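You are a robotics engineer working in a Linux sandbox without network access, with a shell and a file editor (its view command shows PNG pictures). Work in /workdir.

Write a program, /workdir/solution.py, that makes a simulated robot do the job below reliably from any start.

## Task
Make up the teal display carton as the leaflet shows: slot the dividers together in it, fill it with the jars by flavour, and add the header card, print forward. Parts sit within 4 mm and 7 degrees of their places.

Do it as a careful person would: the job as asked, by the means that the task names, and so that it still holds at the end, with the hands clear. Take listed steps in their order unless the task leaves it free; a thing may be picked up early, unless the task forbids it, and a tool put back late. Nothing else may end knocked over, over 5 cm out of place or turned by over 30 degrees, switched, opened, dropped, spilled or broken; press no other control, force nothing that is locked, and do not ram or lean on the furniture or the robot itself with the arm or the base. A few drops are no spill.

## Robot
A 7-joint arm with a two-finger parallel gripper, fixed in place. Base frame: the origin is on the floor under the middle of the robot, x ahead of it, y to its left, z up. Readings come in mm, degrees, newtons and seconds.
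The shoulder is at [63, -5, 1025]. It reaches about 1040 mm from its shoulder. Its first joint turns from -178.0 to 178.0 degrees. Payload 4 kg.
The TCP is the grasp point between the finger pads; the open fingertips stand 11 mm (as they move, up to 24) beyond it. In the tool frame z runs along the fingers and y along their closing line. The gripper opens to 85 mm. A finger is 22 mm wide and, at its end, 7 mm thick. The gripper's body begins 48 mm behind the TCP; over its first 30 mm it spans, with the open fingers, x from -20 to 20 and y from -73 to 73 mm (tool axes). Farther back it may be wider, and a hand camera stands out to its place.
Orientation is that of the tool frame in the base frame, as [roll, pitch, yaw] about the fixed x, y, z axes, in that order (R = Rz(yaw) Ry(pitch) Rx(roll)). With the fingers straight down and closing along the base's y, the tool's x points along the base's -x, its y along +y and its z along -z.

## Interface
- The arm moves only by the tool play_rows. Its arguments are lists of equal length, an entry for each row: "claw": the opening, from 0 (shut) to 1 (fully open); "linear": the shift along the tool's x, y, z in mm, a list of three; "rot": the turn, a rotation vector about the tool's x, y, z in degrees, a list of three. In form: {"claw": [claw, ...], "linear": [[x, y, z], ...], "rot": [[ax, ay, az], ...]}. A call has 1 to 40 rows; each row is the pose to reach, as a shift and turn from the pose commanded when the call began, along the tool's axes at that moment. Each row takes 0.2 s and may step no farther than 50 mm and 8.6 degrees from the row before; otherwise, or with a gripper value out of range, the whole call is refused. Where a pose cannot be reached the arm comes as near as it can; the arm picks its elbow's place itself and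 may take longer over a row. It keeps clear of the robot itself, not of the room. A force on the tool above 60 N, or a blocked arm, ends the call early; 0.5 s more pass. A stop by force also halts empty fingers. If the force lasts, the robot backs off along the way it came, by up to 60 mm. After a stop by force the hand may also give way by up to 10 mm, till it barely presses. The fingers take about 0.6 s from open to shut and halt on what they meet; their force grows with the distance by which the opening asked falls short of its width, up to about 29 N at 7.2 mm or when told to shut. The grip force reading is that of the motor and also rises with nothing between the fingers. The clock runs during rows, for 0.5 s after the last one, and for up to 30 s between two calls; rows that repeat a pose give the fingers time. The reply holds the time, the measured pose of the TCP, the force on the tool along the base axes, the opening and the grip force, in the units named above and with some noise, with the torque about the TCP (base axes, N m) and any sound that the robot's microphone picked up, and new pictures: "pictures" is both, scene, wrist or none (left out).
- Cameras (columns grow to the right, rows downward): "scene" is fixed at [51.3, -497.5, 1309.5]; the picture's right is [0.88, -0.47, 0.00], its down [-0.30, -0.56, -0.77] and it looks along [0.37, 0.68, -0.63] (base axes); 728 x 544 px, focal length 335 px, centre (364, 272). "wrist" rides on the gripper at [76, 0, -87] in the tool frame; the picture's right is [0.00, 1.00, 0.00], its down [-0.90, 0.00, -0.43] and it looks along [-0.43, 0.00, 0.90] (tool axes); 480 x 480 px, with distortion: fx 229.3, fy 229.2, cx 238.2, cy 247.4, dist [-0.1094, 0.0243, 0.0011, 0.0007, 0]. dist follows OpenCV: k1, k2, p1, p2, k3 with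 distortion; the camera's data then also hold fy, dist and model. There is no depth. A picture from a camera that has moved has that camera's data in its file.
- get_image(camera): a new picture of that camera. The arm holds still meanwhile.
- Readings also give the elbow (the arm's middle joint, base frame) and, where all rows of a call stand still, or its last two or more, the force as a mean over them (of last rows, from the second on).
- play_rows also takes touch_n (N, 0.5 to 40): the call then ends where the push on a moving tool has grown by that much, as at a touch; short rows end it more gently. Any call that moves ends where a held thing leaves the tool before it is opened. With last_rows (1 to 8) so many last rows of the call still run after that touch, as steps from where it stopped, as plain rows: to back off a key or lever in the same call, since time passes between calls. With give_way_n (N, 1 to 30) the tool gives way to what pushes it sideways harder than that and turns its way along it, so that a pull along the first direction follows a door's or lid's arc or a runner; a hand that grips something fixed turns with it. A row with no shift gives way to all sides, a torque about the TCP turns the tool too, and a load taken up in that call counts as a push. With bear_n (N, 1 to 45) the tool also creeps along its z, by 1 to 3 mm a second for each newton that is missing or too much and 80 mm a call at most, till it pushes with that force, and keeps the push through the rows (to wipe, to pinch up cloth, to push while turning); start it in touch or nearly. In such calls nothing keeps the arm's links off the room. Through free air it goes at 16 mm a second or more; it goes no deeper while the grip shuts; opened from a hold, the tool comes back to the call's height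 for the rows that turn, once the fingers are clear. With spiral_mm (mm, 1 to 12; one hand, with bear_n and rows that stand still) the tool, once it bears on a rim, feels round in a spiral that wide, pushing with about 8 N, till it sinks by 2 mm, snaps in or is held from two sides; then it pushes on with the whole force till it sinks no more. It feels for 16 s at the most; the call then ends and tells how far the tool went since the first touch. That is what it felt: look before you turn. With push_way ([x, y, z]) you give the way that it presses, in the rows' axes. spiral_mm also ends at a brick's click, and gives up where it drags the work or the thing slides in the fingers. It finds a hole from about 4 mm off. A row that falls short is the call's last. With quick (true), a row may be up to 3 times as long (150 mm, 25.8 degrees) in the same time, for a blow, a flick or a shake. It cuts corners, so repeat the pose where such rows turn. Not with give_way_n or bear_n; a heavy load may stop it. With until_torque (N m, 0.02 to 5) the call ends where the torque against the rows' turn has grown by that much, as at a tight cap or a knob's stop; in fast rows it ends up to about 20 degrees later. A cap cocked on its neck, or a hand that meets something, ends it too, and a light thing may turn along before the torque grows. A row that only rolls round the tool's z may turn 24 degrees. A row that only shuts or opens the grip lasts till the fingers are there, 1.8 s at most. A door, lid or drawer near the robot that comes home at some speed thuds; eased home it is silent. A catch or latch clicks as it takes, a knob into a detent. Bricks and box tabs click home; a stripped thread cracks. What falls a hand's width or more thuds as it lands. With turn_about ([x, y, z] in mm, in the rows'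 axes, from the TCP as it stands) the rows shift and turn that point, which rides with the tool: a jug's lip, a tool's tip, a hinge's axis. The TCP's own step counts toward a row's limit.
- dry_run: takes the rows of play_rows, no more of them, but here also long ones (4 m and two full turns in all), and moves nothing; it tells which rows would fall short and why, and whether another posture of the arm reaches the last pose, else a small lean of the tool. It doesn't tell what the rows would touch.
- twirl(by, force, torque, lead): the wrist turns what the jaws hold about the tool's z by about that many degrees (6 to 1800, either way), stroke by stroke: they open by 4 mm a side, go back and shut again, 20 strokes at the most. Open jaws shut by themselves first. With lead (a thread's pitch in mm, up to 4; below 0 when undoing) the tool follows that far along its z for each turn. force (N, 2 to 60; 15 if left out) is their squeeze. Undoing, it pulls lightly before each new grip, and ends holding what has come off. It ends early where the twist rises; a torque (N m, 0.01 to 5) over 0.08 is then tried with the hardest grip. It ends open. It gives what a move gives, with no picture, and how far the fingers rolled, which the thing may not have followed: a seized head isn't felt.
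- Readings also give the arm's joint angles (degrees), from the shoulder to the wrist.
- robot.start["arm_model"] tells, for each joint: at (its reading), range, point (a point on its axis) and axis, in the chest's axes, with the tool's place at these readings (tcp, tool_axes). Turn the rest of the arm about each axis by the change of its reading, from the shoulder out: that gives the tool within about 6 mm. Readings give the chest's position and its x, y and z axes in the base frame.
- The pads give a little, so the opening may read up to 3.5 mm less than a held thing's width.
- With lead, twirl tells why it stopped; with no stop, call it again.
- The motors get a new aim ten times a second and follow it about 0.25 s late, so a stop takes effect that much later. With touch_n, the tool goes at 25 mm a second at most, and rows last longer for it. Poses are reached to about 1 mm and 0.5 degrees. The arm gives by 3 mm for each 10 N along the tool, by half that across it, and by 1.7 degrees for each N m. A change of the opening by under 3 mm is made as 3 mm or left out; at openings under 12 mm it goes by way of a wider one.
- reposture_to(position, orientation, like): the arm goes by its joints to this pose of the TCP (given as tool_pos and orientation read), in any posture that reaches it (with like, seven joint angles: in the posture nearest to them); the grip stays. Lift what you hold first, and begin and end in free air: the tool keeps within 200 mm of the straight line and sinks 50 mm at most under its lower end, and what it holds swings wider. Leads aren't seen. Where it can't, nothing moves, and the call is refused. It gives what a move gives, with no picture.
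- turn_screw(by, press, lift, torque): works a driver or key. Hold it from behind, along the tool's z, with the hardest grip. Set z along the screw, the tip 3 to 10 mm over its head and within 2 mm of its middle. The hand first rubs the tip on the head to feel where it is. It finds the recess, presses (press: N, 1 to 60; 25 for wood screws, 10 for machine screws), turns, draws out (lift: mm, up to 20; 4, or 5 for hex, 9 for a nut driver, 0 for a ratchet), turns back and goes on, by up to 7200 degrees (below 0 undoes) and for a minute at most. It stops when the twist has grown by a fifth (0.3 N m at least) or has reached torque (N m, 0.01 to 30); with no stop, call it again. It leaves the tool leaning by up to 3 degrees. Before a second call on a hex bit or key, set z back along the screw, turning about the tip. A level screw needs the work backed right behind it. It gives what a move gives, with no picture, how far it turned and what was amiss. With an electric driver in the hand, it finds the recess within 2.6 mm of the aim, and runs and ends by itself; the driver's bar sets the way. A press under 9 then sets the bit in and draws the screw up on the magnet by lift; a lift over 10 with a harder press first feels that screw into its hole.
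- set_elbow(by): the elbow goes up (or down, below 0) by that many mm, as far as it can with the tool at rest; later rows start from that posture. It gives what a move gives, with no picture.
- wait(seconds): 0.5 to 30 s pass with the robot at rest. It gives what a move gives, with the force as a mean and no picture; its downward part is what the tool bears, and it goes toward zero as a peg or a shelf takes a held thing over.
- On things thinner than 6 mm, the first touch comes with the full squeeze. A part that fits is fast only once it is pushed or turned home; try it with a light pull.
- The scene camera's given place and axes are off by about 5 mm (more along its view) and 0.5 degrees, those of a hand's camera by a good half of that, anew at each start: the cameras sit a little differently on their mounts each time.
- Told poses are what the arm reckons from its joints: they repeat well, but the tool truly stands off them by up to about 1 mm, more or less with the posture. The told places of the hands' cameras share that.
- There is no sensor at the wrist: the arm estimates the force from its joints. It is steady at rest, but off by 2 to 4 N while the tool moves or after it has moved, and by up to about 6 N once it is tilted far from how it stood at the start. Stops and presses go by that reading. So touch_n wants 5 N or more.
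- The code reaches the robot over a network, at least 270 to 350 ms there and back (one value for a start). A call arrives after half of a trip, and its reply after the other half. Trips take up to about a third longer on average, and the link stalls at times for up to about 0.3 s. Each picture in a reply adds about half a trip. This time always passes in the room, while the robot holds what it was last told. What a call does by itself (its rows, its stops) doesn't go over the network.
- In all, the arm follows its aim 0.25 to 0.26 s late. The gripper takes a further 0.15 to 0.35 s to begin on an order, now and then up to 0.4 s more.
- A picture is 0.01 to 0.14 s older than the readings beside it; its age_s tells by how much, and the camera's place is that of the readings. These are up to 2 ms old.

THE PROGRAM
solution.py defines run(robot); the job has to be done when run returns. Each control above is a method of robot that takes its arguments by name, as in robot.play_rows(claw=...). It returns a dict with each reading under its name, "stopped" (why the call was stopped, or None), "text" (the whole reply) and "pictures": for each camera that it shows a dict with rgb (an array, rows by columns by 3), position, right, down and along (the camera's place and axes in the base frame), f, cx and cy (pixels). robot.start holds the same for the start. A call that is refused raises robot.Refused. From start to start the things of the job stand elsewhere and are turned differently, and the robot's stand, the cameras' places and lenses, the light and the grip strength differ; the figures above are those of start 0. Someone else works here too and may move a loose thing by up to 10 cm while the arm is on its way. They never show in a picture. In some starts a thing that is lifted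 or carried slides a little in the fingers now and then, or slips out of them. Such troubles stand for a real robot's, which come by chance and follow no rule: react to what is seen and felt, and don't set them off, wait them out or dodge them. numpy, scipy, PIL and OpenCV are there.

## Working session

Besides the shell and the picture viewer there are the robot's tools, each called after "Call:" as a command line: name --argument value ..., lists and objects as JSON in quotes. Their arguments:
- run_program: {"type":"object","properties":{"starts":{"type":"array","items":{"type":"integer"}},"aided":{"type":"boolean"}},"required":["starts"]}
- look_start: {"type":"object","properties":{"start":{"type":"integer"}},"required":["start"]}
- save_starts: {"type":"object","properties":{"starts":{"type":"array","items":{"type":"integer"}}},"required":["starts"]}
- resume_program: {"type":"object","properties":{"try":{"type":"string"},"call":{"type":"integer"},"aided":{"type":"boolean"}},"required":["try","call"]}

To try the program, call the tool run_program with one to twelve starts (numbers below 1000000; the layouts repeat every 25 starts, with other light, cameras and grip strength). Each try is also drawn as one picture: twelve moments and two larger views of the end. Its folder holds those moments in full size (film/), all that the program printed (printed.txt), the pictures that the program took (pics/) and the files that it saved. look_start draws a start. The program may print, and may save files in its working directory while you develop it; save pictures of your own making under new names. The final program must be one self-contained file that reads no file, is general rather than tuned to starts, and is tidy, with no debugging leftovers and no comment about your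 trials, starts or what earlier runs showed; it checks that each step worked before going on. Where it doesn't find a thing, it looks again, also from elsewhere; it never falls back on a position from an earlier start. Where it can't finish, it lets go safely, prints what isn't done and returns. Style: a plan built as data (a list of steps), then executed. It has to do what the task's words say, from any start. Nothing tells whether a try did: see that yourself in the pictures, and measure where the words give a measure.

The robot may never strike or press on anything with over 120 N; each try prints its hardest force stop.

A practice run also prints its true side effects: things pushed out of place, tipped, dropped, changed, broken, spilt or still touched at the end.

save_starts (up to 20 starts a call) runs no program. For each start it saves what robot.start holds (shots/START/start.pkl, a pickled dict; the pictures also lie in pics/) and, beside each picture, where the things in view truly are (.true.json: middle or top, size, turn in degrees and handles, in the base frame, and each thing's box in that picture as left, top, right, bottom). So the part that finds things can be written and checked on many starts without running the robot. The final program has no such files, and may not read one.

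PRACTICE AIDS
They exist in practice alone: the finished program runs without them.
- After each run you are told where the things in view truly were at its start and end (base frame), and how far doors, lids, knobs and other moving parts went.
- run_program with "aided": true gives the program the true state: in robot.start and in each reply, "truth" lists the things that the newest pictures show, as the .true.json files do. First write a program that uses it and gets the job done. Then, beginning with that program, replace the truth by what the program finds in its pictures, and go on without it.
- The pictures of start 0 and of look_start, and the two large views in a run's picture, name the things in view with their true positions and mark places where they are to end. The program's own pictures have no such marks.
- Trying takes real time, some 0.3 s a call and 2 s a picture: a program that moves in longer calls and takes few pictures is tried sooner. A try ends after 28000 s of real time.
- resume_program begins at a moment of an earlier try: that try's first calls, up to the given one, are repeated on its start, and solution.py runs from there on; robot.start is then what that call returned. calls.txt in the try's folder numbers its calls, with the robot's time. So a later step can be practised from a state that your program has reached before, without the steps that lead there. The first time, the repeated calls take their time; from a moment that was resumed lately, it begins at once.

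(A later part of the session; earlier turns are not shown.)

```bash
cd /workdir && cat src/f_looking.py
```

```text
# ------------------------------------------------------------------ looking

# Wide views, as: turn from the carton's azimuth, distance short of the carton, tilt of the hand.
LOOKOUTS = ((0, 170, 35), (30, 170, 35), (-3, 290, 4), (-22, 170, 35), (-30, 300, 6),
            (25, 260, 8), (42, 110, 35), (18, 60, 40), (-14, 60, 35))
# Close views of the carton, as: turn of the hand from its azimuth, slant of the line of sight.
CARTON_VIEWS = ((70, 18), (70, -12), (0, -8), (-70, -12), (-70, 18))
# Rounds of views of a fallen divider, as: how far along its way, turns of the hand, slant of the line of sight.
FALL_VIEWS = ((0.7, (80, 0, -80), 28), (0.15, (-110, -40, 40, 110), 36), (0.45, (75, 10, -75), 40),
              (1.0, (-110, -35, 35, 110), 28), (0.5, (80, -10, -80), 36), (0.0, (-110, -45, 45, 110), 32))


class Scout:
    """Takes the hand about the bench and keeps track of the things on it."""

    def __init__(self, robot):
        self.robot, self.arm, self.bench = robot, Arm(robot), Bench()
        self.held = None            # the part in the fingers, with its frame in the hand's
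        self.last_held = None       # its frame when it was last felt there
        self.missed_at = None       # and the frame that it should have had when it was missed
        self.sag = SAG              # how much lower than that it may hang
        self.cast = 0.0             # how far the light shifts the hues of the lids
        self.drift = np.zeros(3)    # how far the work has shifted the carton
        self.aside = 0.0            # by how much views are turned, so that each attempt at a step sees things anew

    def route(self, goal):
        arm = self.arm
        points = [hand_points(max(arm.opening, arm.claw))]
        if self.held:
            points += [outline(self.held), outline(self.held) - self.sag * arm.aim[2, :3]]
        return plan_route(arm, goal, np.vstack(points), self.bench, 30 if self.held else 42)

    def withdraw(self):
        """Takes the empty hand high up and the arm back to its ready posture."""
        arm = self.arm
        high = arm.within_reach(raised(arm.aim, max(self.bench.table + 330 - origin(arm.aim)[2], 0)))
        if not any(arm.play(self.route(high)) for _ in range(2)):
            raise Setback("the hand did not get clear of the bench")
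        arm.face(arm.azimuth(origin(arm.aim)))

    def travel(self, goal, look=False):
        arm = self.arm
        if not self.held and arm.contorted():
            self.withdraw()
        elif not self.held:
            arm.raise_elbow()
        arrived = arm.play(self.route(goal), look)
        if not arrived and not arm.reply["stopped"] and gap(arm.hand, goal)[0] < 10:
            arrived = arm.move(goal, look=look)
        self.check_hold()
        if not arrived:
            raise Setback("the hand did not get where it should")
        return arm.view

    def check_hold(self):
        arm = self.arm
        if not self.held:
            return
        self.missed_at = arm.hand @ self.held.seat
        if arm.opening < max(self.held.size[1] - 10, arm.claw + 1.0) or "left the tool" in str(arm.reply["stopped"]):
            name, self.held = self.held.name, None
            raise Setback(f"the {name} has slipped out of the fingers")
        self.last_held = self.missed_at

    def in_the_way(self, without=None):
        """The solids that may hide something from the hand's camera."""
        tall = [solid for solid in self.bench.parts(without) if solid.size[2] > CARTON[2]]
        return tall + ([self.held.solid(self.arm.hand)] if self.held else [])

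    def lookout(self, near, turn, short, tilt):
        arm = self.arm
        azimuth, distance = arm.azimuth(near) + turn - self.aside / 3, np.linalg.norm((near - arm.shoulder)[:2])
        place = arm.shoulder * (1, 1, 0) + heading(azimuth) * max(distance - short, 320) + Z * (self.bench.table + 350)
        return self.travel(arm.within_reach(pose(place, azimuth + self.aside, tilt)), look=True)

    def inspect(self, target, yaws, slants, distance):
        """A close view of a target from the easiest of the given directions; earlier ones are preferred."""
        arm, solids, points = self.arm, self.bench.solids(), hand_points(self.arm.claw)
        hands = [arm.within_reach(arm.viewpoint(target, yaw + self.aside, slant, distance + more))
                 for more in (0, 40, 90) for slant in slants for yaw in yaws]
        costs = [arm.strain(hand) + crowding(clearance(apply(hand, points), solids), 8) + 4 * k / len(hands)
                 for k, hand in enumerate(hands)]
        return self.travel(hands[int(np.argmin(costs))], look=True)

    def spot_carton(self):
        """Roughly where the carton is, from the fixed camera or else from a look round."""
        near = spot_carton(View(self.robot.get_image(camera="scene")["pictures"]["scene"]))
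        for azimuth in (0, -50, -100, 50, 100, 150):
            if near is None:
                self.arm.face(azimuth)
                near = spot_carton(self.lookout(self.arm.shoulder + heading(azimuth) * 600, 0, 170, 35))
        if near is None:
            raise Setback("the carton is not in sight")
        return near

    def note_carton(self, view, near):
        """Finds the carton in a view, turned as nearly as it can be as before.  Tells whether it did."""
        bench = self.bench
        found = search_carton(view, near * (1, 1, 0), bench.table)
        rise, least = (5.0, 0.3) if bench.carton is None else (0.01, 0.5)
        if found is not None and bench.carton is not None:
            found = found @ pose(yaw=90 * round((yaw_of(bench.carton) - yaw_of(found)) / 90))
        fit = max((fit_carton(view, guess, [part.solid(guess) for part in bench.contents if part.size[2] > CARTON[2]], rise=rise)
                   for guess in (bench.carton, found) if guess is not None), default=Fit(0))
        dbg('note_carton', fit.frame, fit.share)  #dbg
        if fit.share > least:
            bench.carton = fit.frame
        return fit.share > least

    def relocate_carton(self, near):
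        """Finds the carton in a wide view, which it returns."""
        for lookout in LOOKOUTS:
            if self.note_carton(self.lookout(near, *lookout), near):
                return self.arm.view
        raise Setback("the carton is not in sight")

    def measure_carton(self):
        """Finds the empty carton and its front, and how the hand's camera sits on its mount."""
        arm, bench = self.arm, self.bench
        near = self.spot_carton() if bench.carton is None else origin(bench.carton)
        arm.face(arm.azimuth(near))
        arm.claw = 0.0
        views = [self.relocate_carton(near)]
        rim = apply(bench.carton, Z * CARTON[2])
        for turn, slant in CARTON_VIEWS:
            hand = arm.viewpoint(rim, arm.azimuth(rim) + turn + self.aside, slant, 255)
            views.append(self.travel(arm.within_reach(hand), look=True))
        turned = [calibrate(views, bench.carton @ pose(yaw=yaw))[1] for yaw in range(0, 360, 90)]
        *_, (_, _, rival), (correction, carton, agreed) = sorted((calibrate(views, frame) for frame in turned),
                                                                 key=lambda found: found[2].mean())
        dbg('calibrated', origin(correction), turn_of(correction), carton, rival.mean(), agreed)  #dbg
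        if (agreed - rival).mean() < 0.06 or agreed[1:].min() < 0.5:
            raise Setback("the views of the carton disagree")
        arm.correction, bench.carton = correction, carton

    def note_block(self, views):
        """Finds the block where it was, or else anywhere near the carton.  Tells whether it did."""
        bench, fits = self.bench, [Fit(0)]
        yaws = np.arange(0, 360, 3) if bench.block is None else yaw_of(bench.block) + np.arange(-60, 61, 3)
        for guess in (bench.block, *search_block(views, origin(bench.carton), bench.table, bench.stock, yaws)):
            if guess is not None:
                nearest_first = sorted(views, key=lambda view: np.linalg.norm(view.eye - origin(guess)))
                block, _, agreed = fit_block(nearest_first, guess, bench.stock, [])
                fits.append(Fit(agreed.mean(), block))
        dbg('note_block', max(fits).frame, *[fit.share for fit in fits])  #dbg
        if max(fits).share > 0.4:
            bench.block = max(fits).frame
        return max(fits).share > 0.4

    def side_views(self, target, slants):
        """Close views of a target from its left and from its right."""
        turns = np.array([70, 45, 20])
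        return [self.inspect(target, self.arm.azimuth(target) + side * turns, slants, 240) for side in (1, -1)]

    def loose_lids(self, views):
        """The lids that the views show, but for those of the packed jars."""
        bench = self.bench
        filled = [part.solid(bench.carton) for part in bench.contents if part.kind in COLUMNS]
        return [lid for lid in search_lids(views, origin(bench.carton), 600, bench.table + JAR[2])
                if lid.score > 0.43 and lid.coloured and clearance(lid.place[None], filled) > 0]

    def note_jars(self, lids):
        """Notes the upright jars that are still to be packed.  Returns the lids whose flavours may be mixed up."""
        bench = self.bench
        bench.jars, bench.strays = [], []
        matches = match_lids(lids, bench.missing())
        dbg('note_jars', len(lids), *[f'{f[0]} {l.place[:2].round()} {l.score:.2f} {l.hue:.0f}+{l.doubt:.0f}' for l, f in matches])  #dbg
        for lid, flavour in matches:
            jar = Part(flavour, pose(lid.place - Z * JAR[2]))
            (bench.strays if bench.on_carton(jar) else bench.jars).append(jar)
        if len(matches) > len(ROWS):
            self.cast = np.median([lid.hue - LID_HUES[flavour] for lid, flavour in matches if flavour != "guava"])
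        unclear = {lid: flavour for lid, flavour in matches if lid.unclear}
        return list(unclear) if len({*unclear.values(), *bench.missing()}) > 1 else []

    def note_strays(self, views):
        """Searches the views for the missing jars in any attitude."""
        bench = self.bench
        for flavour in bench.missing():
            fit = JarSearch(views, LID_HUES[flavour] + self.cast).best(origin(bench.carton), 520, bench.table, bench.solids())
            dbg('note_strays', flavour, fit.share, fit.frame @ pose(Z * 42))  #dbg
            if fit.share > (0.4 if len(views) < len(LOOKOUTS) else 0.3):
                bench.strays.append(Part(flavour, fit.frame))

    def survey(self):
        """Looks over the bench, from one place after another, until all the things are found."""
        bench = self.bench
        self.arm.claw = 0.0
        views, block_seen = [self.relocate_carton(origin(bench.carton))], not bench.stock
        for lookout in LOOKOUTS[1:]:
            views.append(self.lookout(origin(bench.carton), *lookout))
            if len(views) >= 3:
                block_seen = block_seen or self.note_block(views)
                lids = self.loose_lids(views)
                if (unclear := self.note_jars(lids)) and block_seen:
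                    self.note_jars([Lid(views + self.side_views(lid.place, (36, 28)), lid.place, lid.score)
                                    if lid in unclear else lid for lid in lids])
                if len(views) >= 5:
                    self.note_strays(views)
                if block_seen and not bench.missing():
                    bench.spots = bench.spots or [jar.seat for jar in bench.jars]
                    return
        raise Setback("some jars are not in sight" if block_seen else "the cards are not in sight")

    def sight_stray(self, jar):
        """Brings a stray jar's frame up to date from two close views."""
        self.arm.claw = 0.0
        search = JarSearch(self.side_views(jar.middle, (20, 8)), LID_HUES[jar.kind] + self.cast)
        fit = search.best(jar.middle, 40, self.bench.table, self.bench.solids(jar))
        dbg('sight_stray', fit.share, fit.frame @ pose(Z * 42))  #dbg
        if fit.share < 0.42:
            raise Setback(f"the fallen {jar.name} is not where it was")
        jar.seat = fit.frame

    def sight_fallen(self, kind):
        """Searches a divider's way until it is glimpsed, then looks from all round.  Its lower face is called its back."""
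        arm, bench, views, fit = self.arm, self.bench, [], Fit(0)
        arm.claw = 0.0
        for way, turns, slant in FALL_VIEWS:
            glimpsed = fit.share > 0.45
            place = Part(kind, fit.frame).middle if glimpsed else origin(way * self.missed_at + (1 - way) * self.last_held)
            place = place * (1, 1, 0) + Z * (bench.table + 40)
            views = views[-4:] + [self.inspect(place, arm.azimuth(place) + turn * np.array([1, 0.8, 0.6]), (slant, slant - 10), 260)
                                  for turn in turns]
            fit = DividerSearch(views, kind, bench).best(place, (25, 25, 45) if glimpsed else (120, 120, 45))
            dbg('sight_fallen', fit.share, fit.frame @ pose(Z * 25))  #dbg
            if glimpsed and fit.share > 0.45:
                return Part(kind, fit.frame @ pose(yaw=180 * (fit.frame[2, 1] > 0)))
        raise Setback(f"the fallen {kind} card is not in sight")

    def carton_near(self, expected):
        """The best fit of the carton in the latest picture, at or near a frame."""
        view, solids = self.arm.view, self.in_the_way()
        fits = [fit_carton(view, expected @ pose(shift), solids) for shift in (0 * X, 7 * X, -7 * X, 7 * Y, -7 * Y)]
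        return max(fits + [fit_carton(view, expected, solids, (2.5, 2))], key=lambda fit: fit.share - gap(fit.frame, expected)[0] / 100)

    def sight_carton(self, pushed=0 * X):
        """The carton's frame, brought up to date from the latest picture.  It is expected where it was pushed."""
        bench, expected = self.bench, pose(pushed) @ self.bench.carton
        fit = self.carton_near(expected)
        dbg('sight_carton', fit.frame, 'moved', inverse(expected) @ fit.frame, fit.share)  #dbg
        if fit.share < (0.35 if gap(fit.frame, expected)[0] < 2.5 else 0.5):
            raise Setback("the carton is not where it was")
        self.drift += origin(fit.frame) - origin(bench.carton)
        bench.carton = fit.frame
        return fit.frame

    def sight_block(self, views, card):
        """Brings the block and its cards up to date from close views of one of them."""
        bench = self.bench
        block, seats, agreed = fit_block(views, bench.block, bench.stock, replace(bench, block=None).solids())
        dbg('sight_block', block, 'moved', inverse(bench.block) @ block, agreed, np.array([s[0, 3] for s in seats]), np.array([angles(s)[2] for s in seats]))  #dbg
        if agreed.mean() < 0.45 or agreed[bench.stock.index(card)] < 0.3:
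            raise Setback(f"the {card.name} is not where it was")
        bench.block = block
        for part, seat, share in zip(bench.stock, seats, agreed):
            if share > 0.45:
                part.seat = seat

    def sight_divider(self):
        """Brings the line of the held divider up to date from the latest picture.  Tells whether that shows it."""
        fit = fit_card(self.arm.view, self.held.solid(self.arm.hand))
        if fit.share > 0.7:
            self.held.seat = self.held.seat @ fit.frame
        return fit.share > 0.5

    def lid_shift(self, view, jar, holder):
        """How far a close view shows a standing jar's lid from where it should be; None if it is not there."""
        top = apply(holder @ jar.seat, Z * JAR[2])
        lids = [lid for lid in search_lids([view], top, 60, top[2])
                if np.linalg.norm(lid.place - top) < 10 and (lid.misfit(jar.kind) < 1 or not lid.coloured)]
        seen, agreed = fit_lid(view, lids[0].place) if lids else (top, 0.0)
        dbg('lid_shift', jar.kind, seen - top, agreed, *[f'{l.score:.2f} {l.hue:.0f}+{l.doubt:.0f}' for l in lids[:1]])  #dbg
        return (seen - top) * (1, 1, 0) if agreed > 0.5 else None

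    def shown_packed(self, part):
        """Whether the latest picture shows a part in its place in the carton."""
        view, carton = self.arm.view, self.bench.carton
        if part.kind in COLUMNS:
            shift = self.lid_shift(view, part, carton)
            return shift is not None and np.linalg.norm(shift) < 5
        if part.kind == "header":
            dbg('print_share', print_share(view, carton @ part.seat))  #dbg
            return print_share(view, carton @ part.seat) > 0.2
        return fit_card(view, part.solid(carton), self.in_the_way()).share > 0.4

    def not_packed(self, parts):
        """Those of the parts that no view from above, of up to three, shows in their places in the carton."""
        arm, bench = self.arm, self.bench
        arm.claw = 0.0
        middle = apply(bench.carton, Z * CARTON[2])
        for turns, slants in (((0, 45, -45), (0, -8)), ((80, 55), (-4, 6)), ((-80, -55), (6, -4))):
            if parts and self.note_carton(self.inspect(middle, arm.azimuth(middle) + np.array(turns), slants, 280), middle):
                parts = [part for part in parts if not self.shown_packed(part)]
        return parts

    def check_display(self):
        """Checks the jars and the header; the dividers, checked as they went in, are hidden between the jars."""
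        amiss = self.not_packed([part for part in self.bench.contents if part.size[2] > CARTON[2]])
        if amiss:
            raise Setback("not seen in its place: " + ", ".join(part.name for part in amiss))
```

```bash
cd /workdir && cat src/g_packing.py
```

```text
# ------------------------------------------------------------------ packing

@dataclass
class Slot:
    """How a card is fed into a slot, one corner after the other."""
    depth: float
    span: float     # between the two corners
    sway: float     # each corner sways sideways so far as it advances, until it catches
    entry: tuple    # the first corner advances between two places, given as (along, height, skew of the card),
    push: float     # and is then pushed so far against its end of the slot, to make room for the second
    snag: float     # a corner that is pushed up with this force has stayed on the rim
    rest: tuple     # a place beside the slot that bears the whole card,
    probe: float    # which is felt for so far below where it should be met

    def frame(self, along, first, second):
        """The card's frame from the slot's mouth, with each corner given as (across, height)."""
        (across, height), (yaw, cant) = np.add(first, second) / 2, np.degrees(np.subtract(second, first) / self.span)
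        return pose((along, across, height), yaw, cant)

    def swaying(self, start, end, swings):
        count = 8 * swings + 1 if self.sway else 5
        return list(zip(self.sway * np.sin(np.arange(count) * np.pi / 4), np.linspace(start, end, count)))

    def first_corner(self):
        (lead, height, skew), end = self.entry
        path = ([(0, (lead, z, skew)) for z in np.arange(6, height, -3)] + self.swaying(*self.entry, 8)
                + [(0, place) for place in np.linspace(end, (-self.push, -6, 0), 8)])
        return [self.frame(x, (y, z), (y + aside, z + 11)) for y, (x, z, aside) in path]

    def second_corner(self, along):
        """It sinks slowly, for a corner that presses on the rim drags the light carton along as it sways."""
        sinking = self.swaying((along, 3), (along - self.push / 5, -2.7), 22)
        return ([self.frame(x, (0, -6), (y, z)) for y, (x, z) in sinking]
                + [self.frame(along, (0, z), (0, z)) for z in (-6, -7.5, -9)])


SLOTS = {"brown": Slot(ENTRY, 174, 1.7, ((8.5, -7, 22), (-2, -7, 22)), 5, 3.3, (0, -4.5, 0), 10),
         "white": Slot(ENTRY, 164, 0.0, ((4, 2.5, 0), (4, -5, 0)), 3, 3.3, (9, 8, 0), 10),
         "header": Slot(ENTRY, 160, 3.2, ((6, 2.5, 0), (6, -3.5, 0)), 3, 5.0, (0, -4, 0), 13)}
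BLOCK_SLOT = Slot(BLOCK[2] - BLOCK_FLOOR, BLOCK[0], 3.2, ((0, 2.5, 0), (0, -3.5, 0)), 0, 6.0, (0, 9, 0), 25)
CORNER_RESTS = [pose(yaw=yaw) @ pose((0, y, CARTON[2])) for yaw in range(45, 360, 90) for y in (-70, 70)]
ATTEMPTS = 12


class Packer(Scout):
    """Carries out the steps of the plan."""

    def __init__(self, robot):
        super().__init__(robot)
        self.taken = None           # the part that was picked up and is not yet set down, as it stood before
        self.jams = 0               # how often it has failed to go in
        self.misses = 0             # and how often its first corner has passed by the groove
        self.fumbled = False        # whether the last try to take it up by its edges failed
        self.block_drawn = False

    # Gripping and letting go.

    def rise(self, height, look=False):
        arm = self.arm
        arm.play(map(arm.within_reach, arm.line(arm.aim, raised(arm.aim, height), 10)), look)
        self.check_hold()

    def height_over(self, hand):
        return origin(self.arm.hand)[2] - origin(hand)[2]

    def grasp(self, hand, part):
        """Comes down on a part from above and shuts the fingers on it."""
        arm, width, opening = self.arm, part.size[1], self.arm.claw
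        if not arm.lower(hand):
            self.rise(50)
            raise Setback(f"the fingers met something on their way to the {part.name}")
        arm.grip(0.0)
        self.sag = SAG
        dbg('grasp', part.name, arm.opening)  #dbg
        if not max(width - 5, 1.0) < arm.opening < width + 2.5:
            self.let_go(opening)
            raise Setback(f"the fingers did not shut on the {part.name}")

    def let_go(self, opening, look=False):
        self.arm.grip(opening)
        self.held = None
        self.rise(90 if look else 50, look)

    def leave_packed(self, goal, opening):
        """Lets go of a part in the carton and makes sure that it is in its place."""
        self.let_go(opening, look=True)
        self.bench.contents.append(goal)
        if not self.shown_packed(goal) and self.not_packed([goal]):
            self.bench.contents.remove(goal)
            raise Setback(f"the {goal.name} is not in its place")
        self.taken = None

    def put_back(self):
        """Sets the held part down in the block or on the table."""
        arm, bench, part = self.arm, self.bench, self.taken
        if part.kind in CARDS:
            self.stow_card(SPARE_SLOTS if part.kind == "header" else bench.empty_slots())
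            return
        hand = part.seat @ inverse(self.held.seat)
        self.travel(raised(hand, JAR[2] + HOVER))
        arm.lower(raised(hand, -5), force=6)
        self.check_hold()
        self.let_go(JAR_OPENING)
        (bench.jars if part.seat[2, 2] > 0.99 else bench.strays).append(part)
        self.taken = None

    # Cards.

    def card_view(self, card, turns, slants):
        """A view of the upper part of a card, given as a solid."""
        self.arm.claw = CARD_OPENING
        return self.inspect(apply(card.frame, Z * (card.size[2] - 15)), yaw_of(card.frame) + np.array(turns), slants, 230)

    def grasp_card(self, card, holder, seats, solids):
        """Measures a card in the block and grips it in a way that also suits one of the seats of a holder."""
        arm, bench = self.arm, self.bench
        side = self.card_view(card.solid(bench.block), (90, 120, 60), (22, 14))
        self.sight_block([side], card)
        grip = card_placing(arm, holder, seats, card_grips(arm, bench, card, bench.block), solids)
        if grip.hand is None:
            raise Setback(f"the {card.name} is out of reach")
        grip.hand = deepened(card.kind, grip.hand)
        above = card.size[2] + 38 - origin(grip.hand)[2]
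        self.sight_block([side, self.travel(raised(bench.block @ card.seat @ grip.hand, above), look=True)], card)
        self.grasp(bench.block @ card.seat @ grip.hand, card)
        return grip

    def hold_card(self, kind, hand):
        """Notes the hand's frame in that of the held card.  The deeper the grip, the farther the card can slide."""
        self.held, self.sag = Part(kind, inverse(hand)), max(SAG, CARDS[kind][2] - origin(hand)[2])
        self.check_hold()

    def pick_card(self, kind, holder, seats):
        """Draws a card out of the block."""
        arm, bench, card = self.arm, self.bench, self.bench.card(kind)
        grip = self.grasp_card(card, holder, seats, bench.solids(card))
        hand = inverse(bench.block @ card.seat) @ arm.hand
        self.hold_card(kind, pose(origin(hand) * (1, 0, 1), angles(grip.hand)[0], angles(hand)[1]))
        self.taken, self.jams, self.misses = card, 0, 0
        bench.stock.remove(card)
        straight = bench.block @ upright(card.seat) @ grip.hand
        arm.play(arm.line(arm.aim, straight, 4) + arm.line(straight, raised(straight, 2 * BLOCK_SLOT.depth), 8))
        self.check_hold()

    def bring_card(self, holder, seats, depth):
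        """Carries the held card over the handiest of a holder's seats, which it returns, and takes a picture."""
        lift = depth + HOVER + self.sag
        grip = card_placing(self.arm, holder, seats, [Grip(0, inverse(self.held.seat))], self.bench.solids(), lift)
        if grip.hand is None:
            raise Setback(f"the place for the {self.held.name} is out of reach")
        self.travel(raised(holder @ grip.seat @ grip.hand, lift), look=True)
        dbg('HELD', self.held.kind, self.arm.hand @ self.held.seat @ pose(Z * self.held.size[2] / 2))  #dbg
        return grip.seat

    def square_card(self, rest, probe):
        """Presses the held card's edge on a rest until it is square in the fingers, and grips it anew if it has slid."""
        arm, hand, slid = self.arm, rest @ inverse(self.held.seat), 0.0
        for _ in range(5):
            arm.lower(raised(hand, -probe), step=2, force=16 if self.jams else 11)
            self.check_hold()
            settled, slid = abs(self.height_over(hand) - slid) < 1.5, self.height_over(hand)
            dbg('squared', slid)  #dbg
            if slid < 3.5 - probe:
                self.back_out(rest, "sits askew in the fingers")
            if settled and slid > 7:
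                arm.grip(CARD_OPENING)
                arm.lower(hand)
                arm.grip(0.0)
                settled, slid = False, self.height_over(hand)
            self.rise(10, look=True)
            if settled:
                break
        self.hold_card(self.held.kind, raised(inverse(self.held.seat), slid))
        if self.held.kind != "header":
            self.sight_divider()

    def measure_divider(self, goal):
        """Finds out afresh how a divider sits in the fingers: by touch across a corner of the carton, then by sight."""
        arm, bench = self.arm, self.bench
        others = replace(bench, carton=None).solids()
        rests = [rest for rest in CORNER_RESTS if clearance(outline(Part(goal.kind, bench.carton @ rest)), others) > 8]
        self.square_card(bench.carton @ self.bring_card(bench.carton, rests, 0), 25)
        self.bring_card(bench.carton, seats_of(goal), ENTRY)
        view = self.travel(arm.within_reach(pose(Z * HOVER - 45 * heading(yaw_of(arm.aim))) @ arm.aim), look=True)
        if self.sight_divider():
            dbg('end', card_shift(view, self.held.solid(arm.hand)))  #dbg
            self.held.seat = self.held.seat @ pose(X * card_shift(view, self.held.solid(arm.hand)))

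    def choose_first_corner(self, seat):
        """The first corner nudges the carton: it is to nudge it back, or toward the robot.  Returns the divider's seat."""
        carton = self.bench.carton
        astray = self.drift + 8 * heading(self.arm.azimuth(origin(carton)))
        turn = pose(yaw=0 if (carton @ seat)[:3, 0] @ astray > 0 else 180)
        self.held.seat = self.held.seat @ turn
        return seat @ turn

    def feed(self, seat, slot, frames, unloaded, look=False):
        """Takes the held card through frames at a slot's mouth.  Tells whether it went freely."""
        arm = self.arm
        path = [raised(seat, slot.depth) @ frame @ inverse(self.held.seat) for frame in frames]
        went = arm.play(arm.line(arm.aim, path[0], 3, 1) + path, look, touch_n=11)
        self.check_hold()
        dbg('fed', arm.push - unloaded)  #dbg
        return went and arm.push - unloaded < slot.snag + 0.5 * self.jams

    def slot_in(self, locate, slot):
        """Feeds the held card into a slot.  Tells whether it went home.  locate gives the seat from the latest picture."""
        arm, unloaded = self.arm, self.arm.push
        if self.jams:
            slot = replace(slot, sway=max(slot.sway, 1.7) * (-1) ** self.jams, push=1.5 * slot.push)
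        self.square_card(raised(locate(), slot.depth) @ pose(slot.rest), slot.probe)
        seat, aside = locate(), pose(Y * (0, 1.5, -1.5)[self.misses // 2 % 3])
        if self.feed(seat @ aside, slot, slot.first_corner(), unloaded, look=True):
            seat = locate(-max(slot.push - 1.5, 0) * seat[:3, 0])
            along = origin(inverse(seat) @ arm.aim @ self.held.seat)[0]
            dbg('along', along)  #dbg
            if along > 2.2:
                self.misses += 1
            elif self.feed(seat, slot, slot.second_corner(min(along, -slot.push / 5)), unloaded):
                arm.feel(raised(seat @ inverse(self.held.seat), -3.5), force=10)
                self.check_hold()
        dbg('slot_in short', self.held.kind, self.height_over(seat @ inverse(self.held.seat)))  #dbg
        return -1.6 < self.height_over(seat @ inverse(self.held.seat)) < 3

    def back_out(self, rim, trouble):
        """Lifts the held card clear of a rim, however it may hang by now."""
        self.jams, self.sag = self.jams + 1, SWING
        self.rise(SWING + HOVER / 2 - self.height_over(rim @ inverse(self.held.seat)))
        raise Jam(f"the {self.held.name} {trouble}")

    def wedged(self):
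        """Whether the carton comes along when the held divider is lifted a little.  If so, it is set down again."""
        self.rise(15, look=True)
        carton = self.bench.carton
        stayed, lifted = self.carton_near(carton), fit_carton(self.arm.view, raised(carton, 11), self.in_the_way(), rise=4)
        dbg('wedged', stayed.share, lifted.share, origin(lifted.frame)[2] - self.bench.table)  #dbg
        if lifted < stayed or origin(lifted.frame)[2] < self.bench.table + 7:
            return False
        self.arm.feel(raised(self.arm.aim, -15))
        return True

    def press_home(self, seat):
        """Lets go of a divider that is wedged in the carton and presses its ends down with shut fingers."""
        arm, bench, proud = self.arm, self.bench, {}
        self.let_go(CARD_OPENING, look=True)
        arm.grip(0.0)
        for along in (-CELL, CELL, -CELL):
            hand = min((bench.carton @ seat @ pose((along, 0, ENTRY), yaw, tilt) @ pose(Z * fingertip(0))
                        for tilt in (0, 15, -15, 30, -30) for yaw in (0, 180)),
                       key=lambda hand: hand_cost(arm, hand, 60, hand_points(0), bench.solids(), -10))
            self.travel(raised(hand, 60))
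            arm.lower(raised(hand, -3), force=12)
            proud[along] = self.height_over(hand)
        dbg('proud', *proud.values())  #dbg
        if max(proud.values()) > 3:
            self.rise(60)
            raise Setback(f"the {self.taken.name} stands askew in the carton")

    def add_card(self, goal):
        """A card that has jammed may have turned in the fingers: a divider is measured, the header is gripped anew."""
        bench, slot = self.bench, SLOTS[goal.kind]
        if self.held and self.arm.claw:
            self.stand_up()
        if self.held and self.jams and goal is HEADER:
            self.put_back()
        elif self.held and self.jams:
            self.measure_divider(goal)
        if not self.held:
            self.pick_card(goal.kind, bench.carton, seats_of(goal))
        seat = self.bring_card(bench.carton, seats_of(goal), ENTRY)
        if goal is not HEADER:
            seat = self.choose_first_corner(seat)
        if not self.slot_in(lambda *pushed: self.sight_carton(*pushed) @ seat, slot):
            if goal is HEADER or not self.wedged():
                self.back_out(raised(bench.carton @ seat, ENTRY), "did not go in")
            self.press_home(seat)
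        self.leave_packed(goal, CARD_OPENING)

    def stow_card(self, slots):
        """Stands the held card in one of the block's slots."""
        bench = self.bench
        seat = self.bring_card(bench.block, slots, BLOCK_SLOT.depth)
        if not self.slot_in(lambda *pushed: bench.block @ seat, BLOCK_SLOT):
            self.back_out(raised(bench.block @ seat, BLOCK_SLOT.depth), "did not go in")
        self.let_go(CARD_OPENING, look=True)
        self.find_card()

    def set_header_aside(self):
        """Moves the header to the front of the block: next to it the hand has no room over the last divider."""
        if not self.held:
            if origin(self.bench.card("header").seat)[1] < -BLOCK_PITCH / 2:
                return
            self.pick_card("header", self.bench.block, SPARE_SLOTS)
        self.stow_card(SPARE_SLOTS)

    def draw_block(self):
        """Where the header is out of reach, draws the block a little nearer by the divider in its middle."""
        arm, bench = self.arm, self.bench
        pull, turn = (0, 0) if self.block_drawn else block_draw(arm, bench)
        dbg('block_draw', pull, turn)  #dbg
        if not pull:
            return
        card, path = bench.card("white"), block_path(bench.block, pull, turn)
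        grip = self.grasp_card(card, path[-1], [card.seat], [])
        self.block_drawn = True
        arm.play([block @ card.seat @ grip.hand for block in path], touch_n=12)
        block = arm.hand @ inverse(card.seat @ grip.hand)
        bench.block = pose((*origin(block)[:2], bench.table), yaw_of(block))
        self.let_go(CARD_OPENING)

    def seek_card(self, holder, seat, slot, shifts):
        """Looks from the side and from above for a card in its seat or right under where it was held."""
        kind, held = self.taken.kind, inverse(holder @ seat) @ self.missed_at
        under = Part(kind, seat @ pose(origin(held) * (1, 1, 0), wrap(2 * yaw_of(held)) / 2)).solid(holder)
        views = [self.card_view(under, (90, 120, 60, -90, -120, -60), slants) for slants in ((33, 22), (0,))]
        fit = search_card(views, kind, [holder @ seat, under.frame], shifts, slot.span, slot.depth, self.bench.solids())
        dbg('seek_card', fit.share, inverse(holder) @ fit.frame, fit.frame @ pose(Z * under.size[2] / 2))  #dbg
        return Part(kind, inverse(holder) @ fit.frame) if fit.share > 0.5 else None

    def find_card(self, goal=None):
        """Finds a card that has left the fingers.  Unless it is in the block or in its place, it is taken up again."""
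        bench = self.bench
        if goal and gap(self.missed_at, bench.carton)[0] < gap(self.missed_at, bench.block)[0]:
            card = self.seek_card(bench.carton, goal.seat, SLOTS[goal.kind], (-9, 0, 9))
            if card and card.lies_along(goal.seat):
                bench.contents.append(goal)
                self.taken = None
            elif card:
                self.retake_card(replace(card, seat=bench.carton @ card.seat), goal)
        else:
            seat = min(bench.empty_slots(), key=lambda slot: gap(self.missed_at, bench.block @ slot)[0])
            if card := self.seek_card(bench.block, seat, BLOCK_SLOT, range(-30, 31, 10)):
                bench.stock.append(replace(card, seat=seat @ pose(X * card.middle[0])) if card.lies_along(seat) else card)
                self.taken = None
        if self.taken and not self.held:
            if self.taken.kind == "header":
                raise Setback(f"the {self.taken.name} has fallen where it cannot be picked up")
            card = self.sight_fallen(self.taken.kind)
            ways = (self.shove_free, self.lift_by_edges) if self.fumbled else (self.lift_by_edges, self.shove_free)
            if not self.retake_card(card, goal) and not any(way(card) for way in ways):
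                raise Setback(f"the {card.name} has fallen where it cannot be picked up")

    def retake_card(self, card, goal):
        """Takes up a card that stands askew, if the fingers have room at its faces.  Tells whether it did."""
        arm, bench = self.arm, self.bench
        grip = card_placing(arm, bench.carton, seats_of(goal), face_grips(arm, bench, card), bench.solids())
        if grip.hand is None:
            return False
        hand, arm.claw = card.seat @ grip.hand, CARD_OPENING
        self.travel(arm.within_reach(card.seat @ raised(grip.hand, 60)))
        arm.feel(hand)
        self.grasp(hand, card)
        self.hold_card(card.kind, grip.hand)
        self.jams += 1
        self.rise(ENTRY + HOVER)
        return True

    def lift_by_edges(self, card):
        """Takes up a divider that lies flat, with the fingertips as deep as they can go.  Tells whether it did."""
        arm = self.arm
        grip = min(edge_grips(arm, self.bench, card), default=None)
        if grip is None:
            return False
        hand, width = card.seat @ grip.hand, width_across(card.kind, grip.hand)
        dbg('edges', grip.cost, origin(grip.hand), hand, width)  #dbg
        arm.claw, self.fumbled = width + EDGE_ROOM, True
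        self.travel(hand @ pose(Z * 45))
        if not arm.feel(hand @ pose(-Z * 5), force=6):
            arm.move(arm.aim @ pose(Z * (fingertip(width) - fingertip(arm.claw))))
        arm.grip(width * (1 - EDGE_SQUEEZE / card.size[2]))
        dbg('edge grip', inverse(hand) @ arm.hand, arm.opening)  #dbg
        if arm.opening < arm.claw + 1.0:
            self.let_go(width + EDGE_ROOM)
            raise Setback(f"the fingers did not shut on the {card.name}")
        self.held, self.sag = replace(card, seat=inverse(arm.hand) @ card.seat), SAG
        self.check_hold()
        self.rise(ENTRY + HOVER)
        self.fumbled = False
        return True

    def shove_free(self, card):
        """Shoves a divider that cannot be gripped to a better place, if there is one.  It is then looked for again."""
        arm = self.arm
        first, last = card_shove(arm, self.bench, card)
        if first is None:
            return False
        dbg('slide', first, last)  #dbg
        arm.claw, self.fumbled = 0.0, False
        self.travel(raised(first, 45))
        lift = 0 if arm.lower(raised(first, -9), step=2, force=5) else 1
        arm.feel(pose(origin(last) - origin(first) + lift * Z) @ arm.aim)
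        self.last_held = self.missed_at = pose(card.middle + origin(last) - origin(first))
        arm.move(pose(4 * unit(origin(first) - origin(last))) @ arm.aim)
        self.rise(50)
        raise Setback(f"the fallen {card.name} had to be shoved free")

    def stand_up(self):
        """Lays the divider that is held by its edges across the carton, and scoops it up by its faces."""
        arm, card = self.arm, self.held
        hand, path = bridge(arm, self.bench, card)
        if hand is None:
            raise Setback(f"there is no room to turn the {card.name} up")
        dbg('bridge', inverse(self.bench.carton) @ hand @ card.seat)  #dbg
        self.travel(raised(hand, HOVER + 2 * SAG))
        arm.lower(hand, force=6)
        self.check_hold()
        self.let_go(JAR_RELEASE)
        arm.claw = SCOOP_OPENING
        self.travel(path[0])
        if not arm.play(path, touch_n=8):
            arm.move(path[0], step=10)
            raise Setback(f"the fingers met something on their way to the {card.name}")
        arm.grip(0.0)
        self.hold_card(card.kind, pose(Z * card.size[2]))
        self.jams += 1
        self.rise(ENTRY)

    # Jars.

    def grasp_jar(self, jar, hand, opening, holder=np.eye(4)):
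        """Measures a standing jar from close by and grips it.  Returns its frame."""
        self.arm.claw = JAR_OPENING
        above, top = raised(holder @ jar.seat @ hand @ pose(-15 * X), 55), apply(holder @ jar.seat, Z * JAR[2])
        shift = self.lid_shift(self.travel(above, look=True), jar, holder)
        if shift is None:
            shift = self.lid_shift(self.inspect(top, yaw_of(above) + np.array([60, -60]), (8, 20), 220), jar, holder)
            if shift is None:
                raise Setback(f"the {jar.name} is not where it was")
            self.travel(above)
        if opening != JAR_OPENING:
            self.arm.grip(opening)
        self.grasp(pose(shift) @ holder @ jar.seat @ hand, jar)
        return pose(shift) @ holder @ jar.seat

    def pick_jar(self, goal):
        arm, bench = self.arm, self.bench
        for opening in (JAR_OPENING, JAR_RELEASE):
            grips = {jar: jar_grip(arm, bench, jar, goal, opening) for jar in bench.jars if jar.kind == goal.kind}
            jar = min(grips, key=grips.get, default=None)
            if jar and np.isfinite(grips[jar].cost):
                jar.seat = self.grasp_jar(jar, grips[jar].hand, opening)
                self.held, self.taken = Part(jar.kind, inverse(grips[jar].hand)), jar
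                bench.jars.remove(jar)
                return
        raise Setback(f"no {goal.name} is within reach")

    def right_jar(self, jar, rooms):
        """Takes a stray jar to a free spot, if the hand finds one of the given amounts of room.  Tells whether it did."""
        arm, bench = self.arm, self.bench
        self.sight_stray(jar)
        grip = next((grip for room in rooms if (grip := rescue_grip(arm, bench, jar, room)).hand is not None), None)
        dbg('rescue', *([grip.cost, grip.hand, jar.seat @ grip.hand, grip.seat, grip.seat @ grip.hand] if grip else []))  #dbg
        if grip is None:
            return False
        arm.claw = STRAY_OPENING
        self.travel(raised(jar.seat @ grip.hand, JAR[2]))
        self.grasp(jar.seat @ grip.hand, jar)
        self.held, self.taken = Part(jar.kind, inverse(grip.hand)), Part(jar.kind, grip.seat)
        bench.strays.remove(jar)
        self.put_back()
        return True

    def right_jars(self, goal):
        """Rights the stray jars.  One that is hemmed in, and neither needed yet nor in the way, may wait for more room."""
        bench, waiting = self.bench, []
        for _ in range(ATTEMPTS):
            for jar in [jar for jar in bench.strays if jar not in waiting]:
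                needed = jar.kind == goal.kind and all(other.kind != goal.kind for other in bench.jars)
                if not self.right_jar(jar, (1, -4, -10) if needed or bench.on_carton(jar) else (1,)):
                    waiting.append(jar)
        if any(map(bench.on_carton, bench.strays)):
            raise Setback("a jar lies on the carton where it cannot be gripped")

    def add_jar(self, goal):
        arm, bench = self.arm, self.bench
        if not self.held:
            self.right_jars(goal)
            self.pick_jar(goal)
        hold = inverse(self.held.seat)
        hand = goal.seat @ pose(yaw=jar_placing(arm, bench, goal, hold)[1]) @ hold
        self.travel(raised(bench.carton @ hand, JAR[2] + HOVER), look=True)
        dbg('HELD', self.held.kind, self.arm.hand @ self.held.seat @ pose(Z * self.held.size[2] / 2))  #dbg
        arm.lower(raised(self.sight_carton() @ hand, -1.5))
        self.check_hold()
        short = self.height_over(bench.carton @ hand)
        dbg('jar short', short)  #dbg
        if short > HOVER:
            self.rise(JAR[2] + HOVER - short)
            self.put_back()
            raise Jam(f"the {goal.name} did not go in")
        self.leave_packed(goal, JAR_RELEASE)

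    # The carton.

    def drag_carton(self, shift):
        """Slides the filled carton over the table by its middle jar."""
        arm, bench = self.arm, self.bench
        jar = min((part for part in bench.contents if part.kind in COLUMNS), key=lambda p: np.linalg.norm(origin(p.seat)))
        hold = jar_hold(6)
        yaw = best_heading(arm, bench.carton @ jar.seat, hold, np.arange(0, 360, 7.5), JAR_RELEASE, bench.solids(jar), -1)[1]
        self.grasp_jar(jar, pose(yaw=yaw) @ hold, JAR_RELEASE, bench.carton)
        start = arm.hand
        arm.feel(pose(shift + 2 * unit(shift) + Z) @ arm.aim, force=20)
        moved = (origin(arm.hand) - origin(start)) * (1, 1, 0) - 2 * unit(shift)
        arm.move(pose(-2 * unit(shift) - Z) @ arm.aim)
        bench.carton, self.drift = pose(moved) @ bench.carton, self.drift + moved
        self.let_go(JAR_RELEASE)
        self.check_display()

    def draw_carton(self):
        shift = carton_draw(self.arm, self.bench)
        dbg('carton_draw', shift)  #dbg
        if shift.any():
            self.drag_carton(shift)

    def return_carton(self):
        dbg('drift', self.drift)  #dbg
        if np.linalg.norm(self.drift) > 30:
            self.drag_carton(-self.drift)

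    # Steps.

    def take_stock(self, goal):
        """Finds out afresh where things are.  A part may have fallen right into its place."""
        bench = self.bench
        if self.held and self.held.kind in CARDS:
            self.relocate_carton(origin(bench.carton))
            return
        if self.held:
            self.put_back()
        self.withdraw()
        self.survey()
        if self.taken and self.taken.kind in CARDS:
            self.find_card(goal)
            return
        self.taken = None
        for jar in list(bench.strays):
            if goal and gap(jar.seat, bench.carton @ goal.seat)[0] < 10 and not self.not_packed([goal]):
                bench.strays.remove(jar)
                bench.contents.append(goal)

    def do(self, step):
        """Tries a step until it has worked.  Tells whether it has."""
        dbg('=====', step.text)  #dbg
        unsure = False
        for attempt in range(ATTEMPTS):
            self.aside = 25 * np.sin(2.4 * attempt)
            try:
                if unsure and self.bench.block is not None:
                    self.take_stock(step.part)
                if step.part not in self.bench.contents:
                    getattr(self, step.action)(*[step.part] if step.part else [])
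                return True
            except (Setback, self.robot.Refused) as setback:
                print(f"Could not {step.text}: {setback}")
                unsure = not isinstance(setback, Jam)
        return False

    def lay_down(self):
        """Lets go of the held part as low as it can over the freest spot, on the table or in the carton."""
        arm, bench = self.arm, self.bench
        spot = origin(replace(bench, spots=bench.spots + [bench.carton]).free_spots()[0])
        with suppress(Setback):
            self.travel(arm.within_reach(pose(spot + Z * 270, arm.azimuth(spot))))
        arm.lower(raised(arm.aim, bench.table + 30 - origin(arm.aim)[2]), force=6)
        self.let_go(JAR_RELEASE)

    def stand_down(self):
        """Sets down whatever is still held and takes the hand clear."""
        for set_down in (self.put_back, self.put_back, self.lay_down):
            with suppress(Setback, self.robot.Refused):
                if self.held:
                    set_down()
        self.rise(max(self.bench.table + 320 - origin(self.arm.aim)[2], 0))


def run(robot):
    robot = Recorder(robot)  #dbg
    packer = Packer(robot)
    undone = list(itertools.dropwhile(packer.do, PLAN))
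    packer.stand_down()
    print("Not done: " + "; ".join(step.text for step in undone) if undone else "The display is made up.")
```

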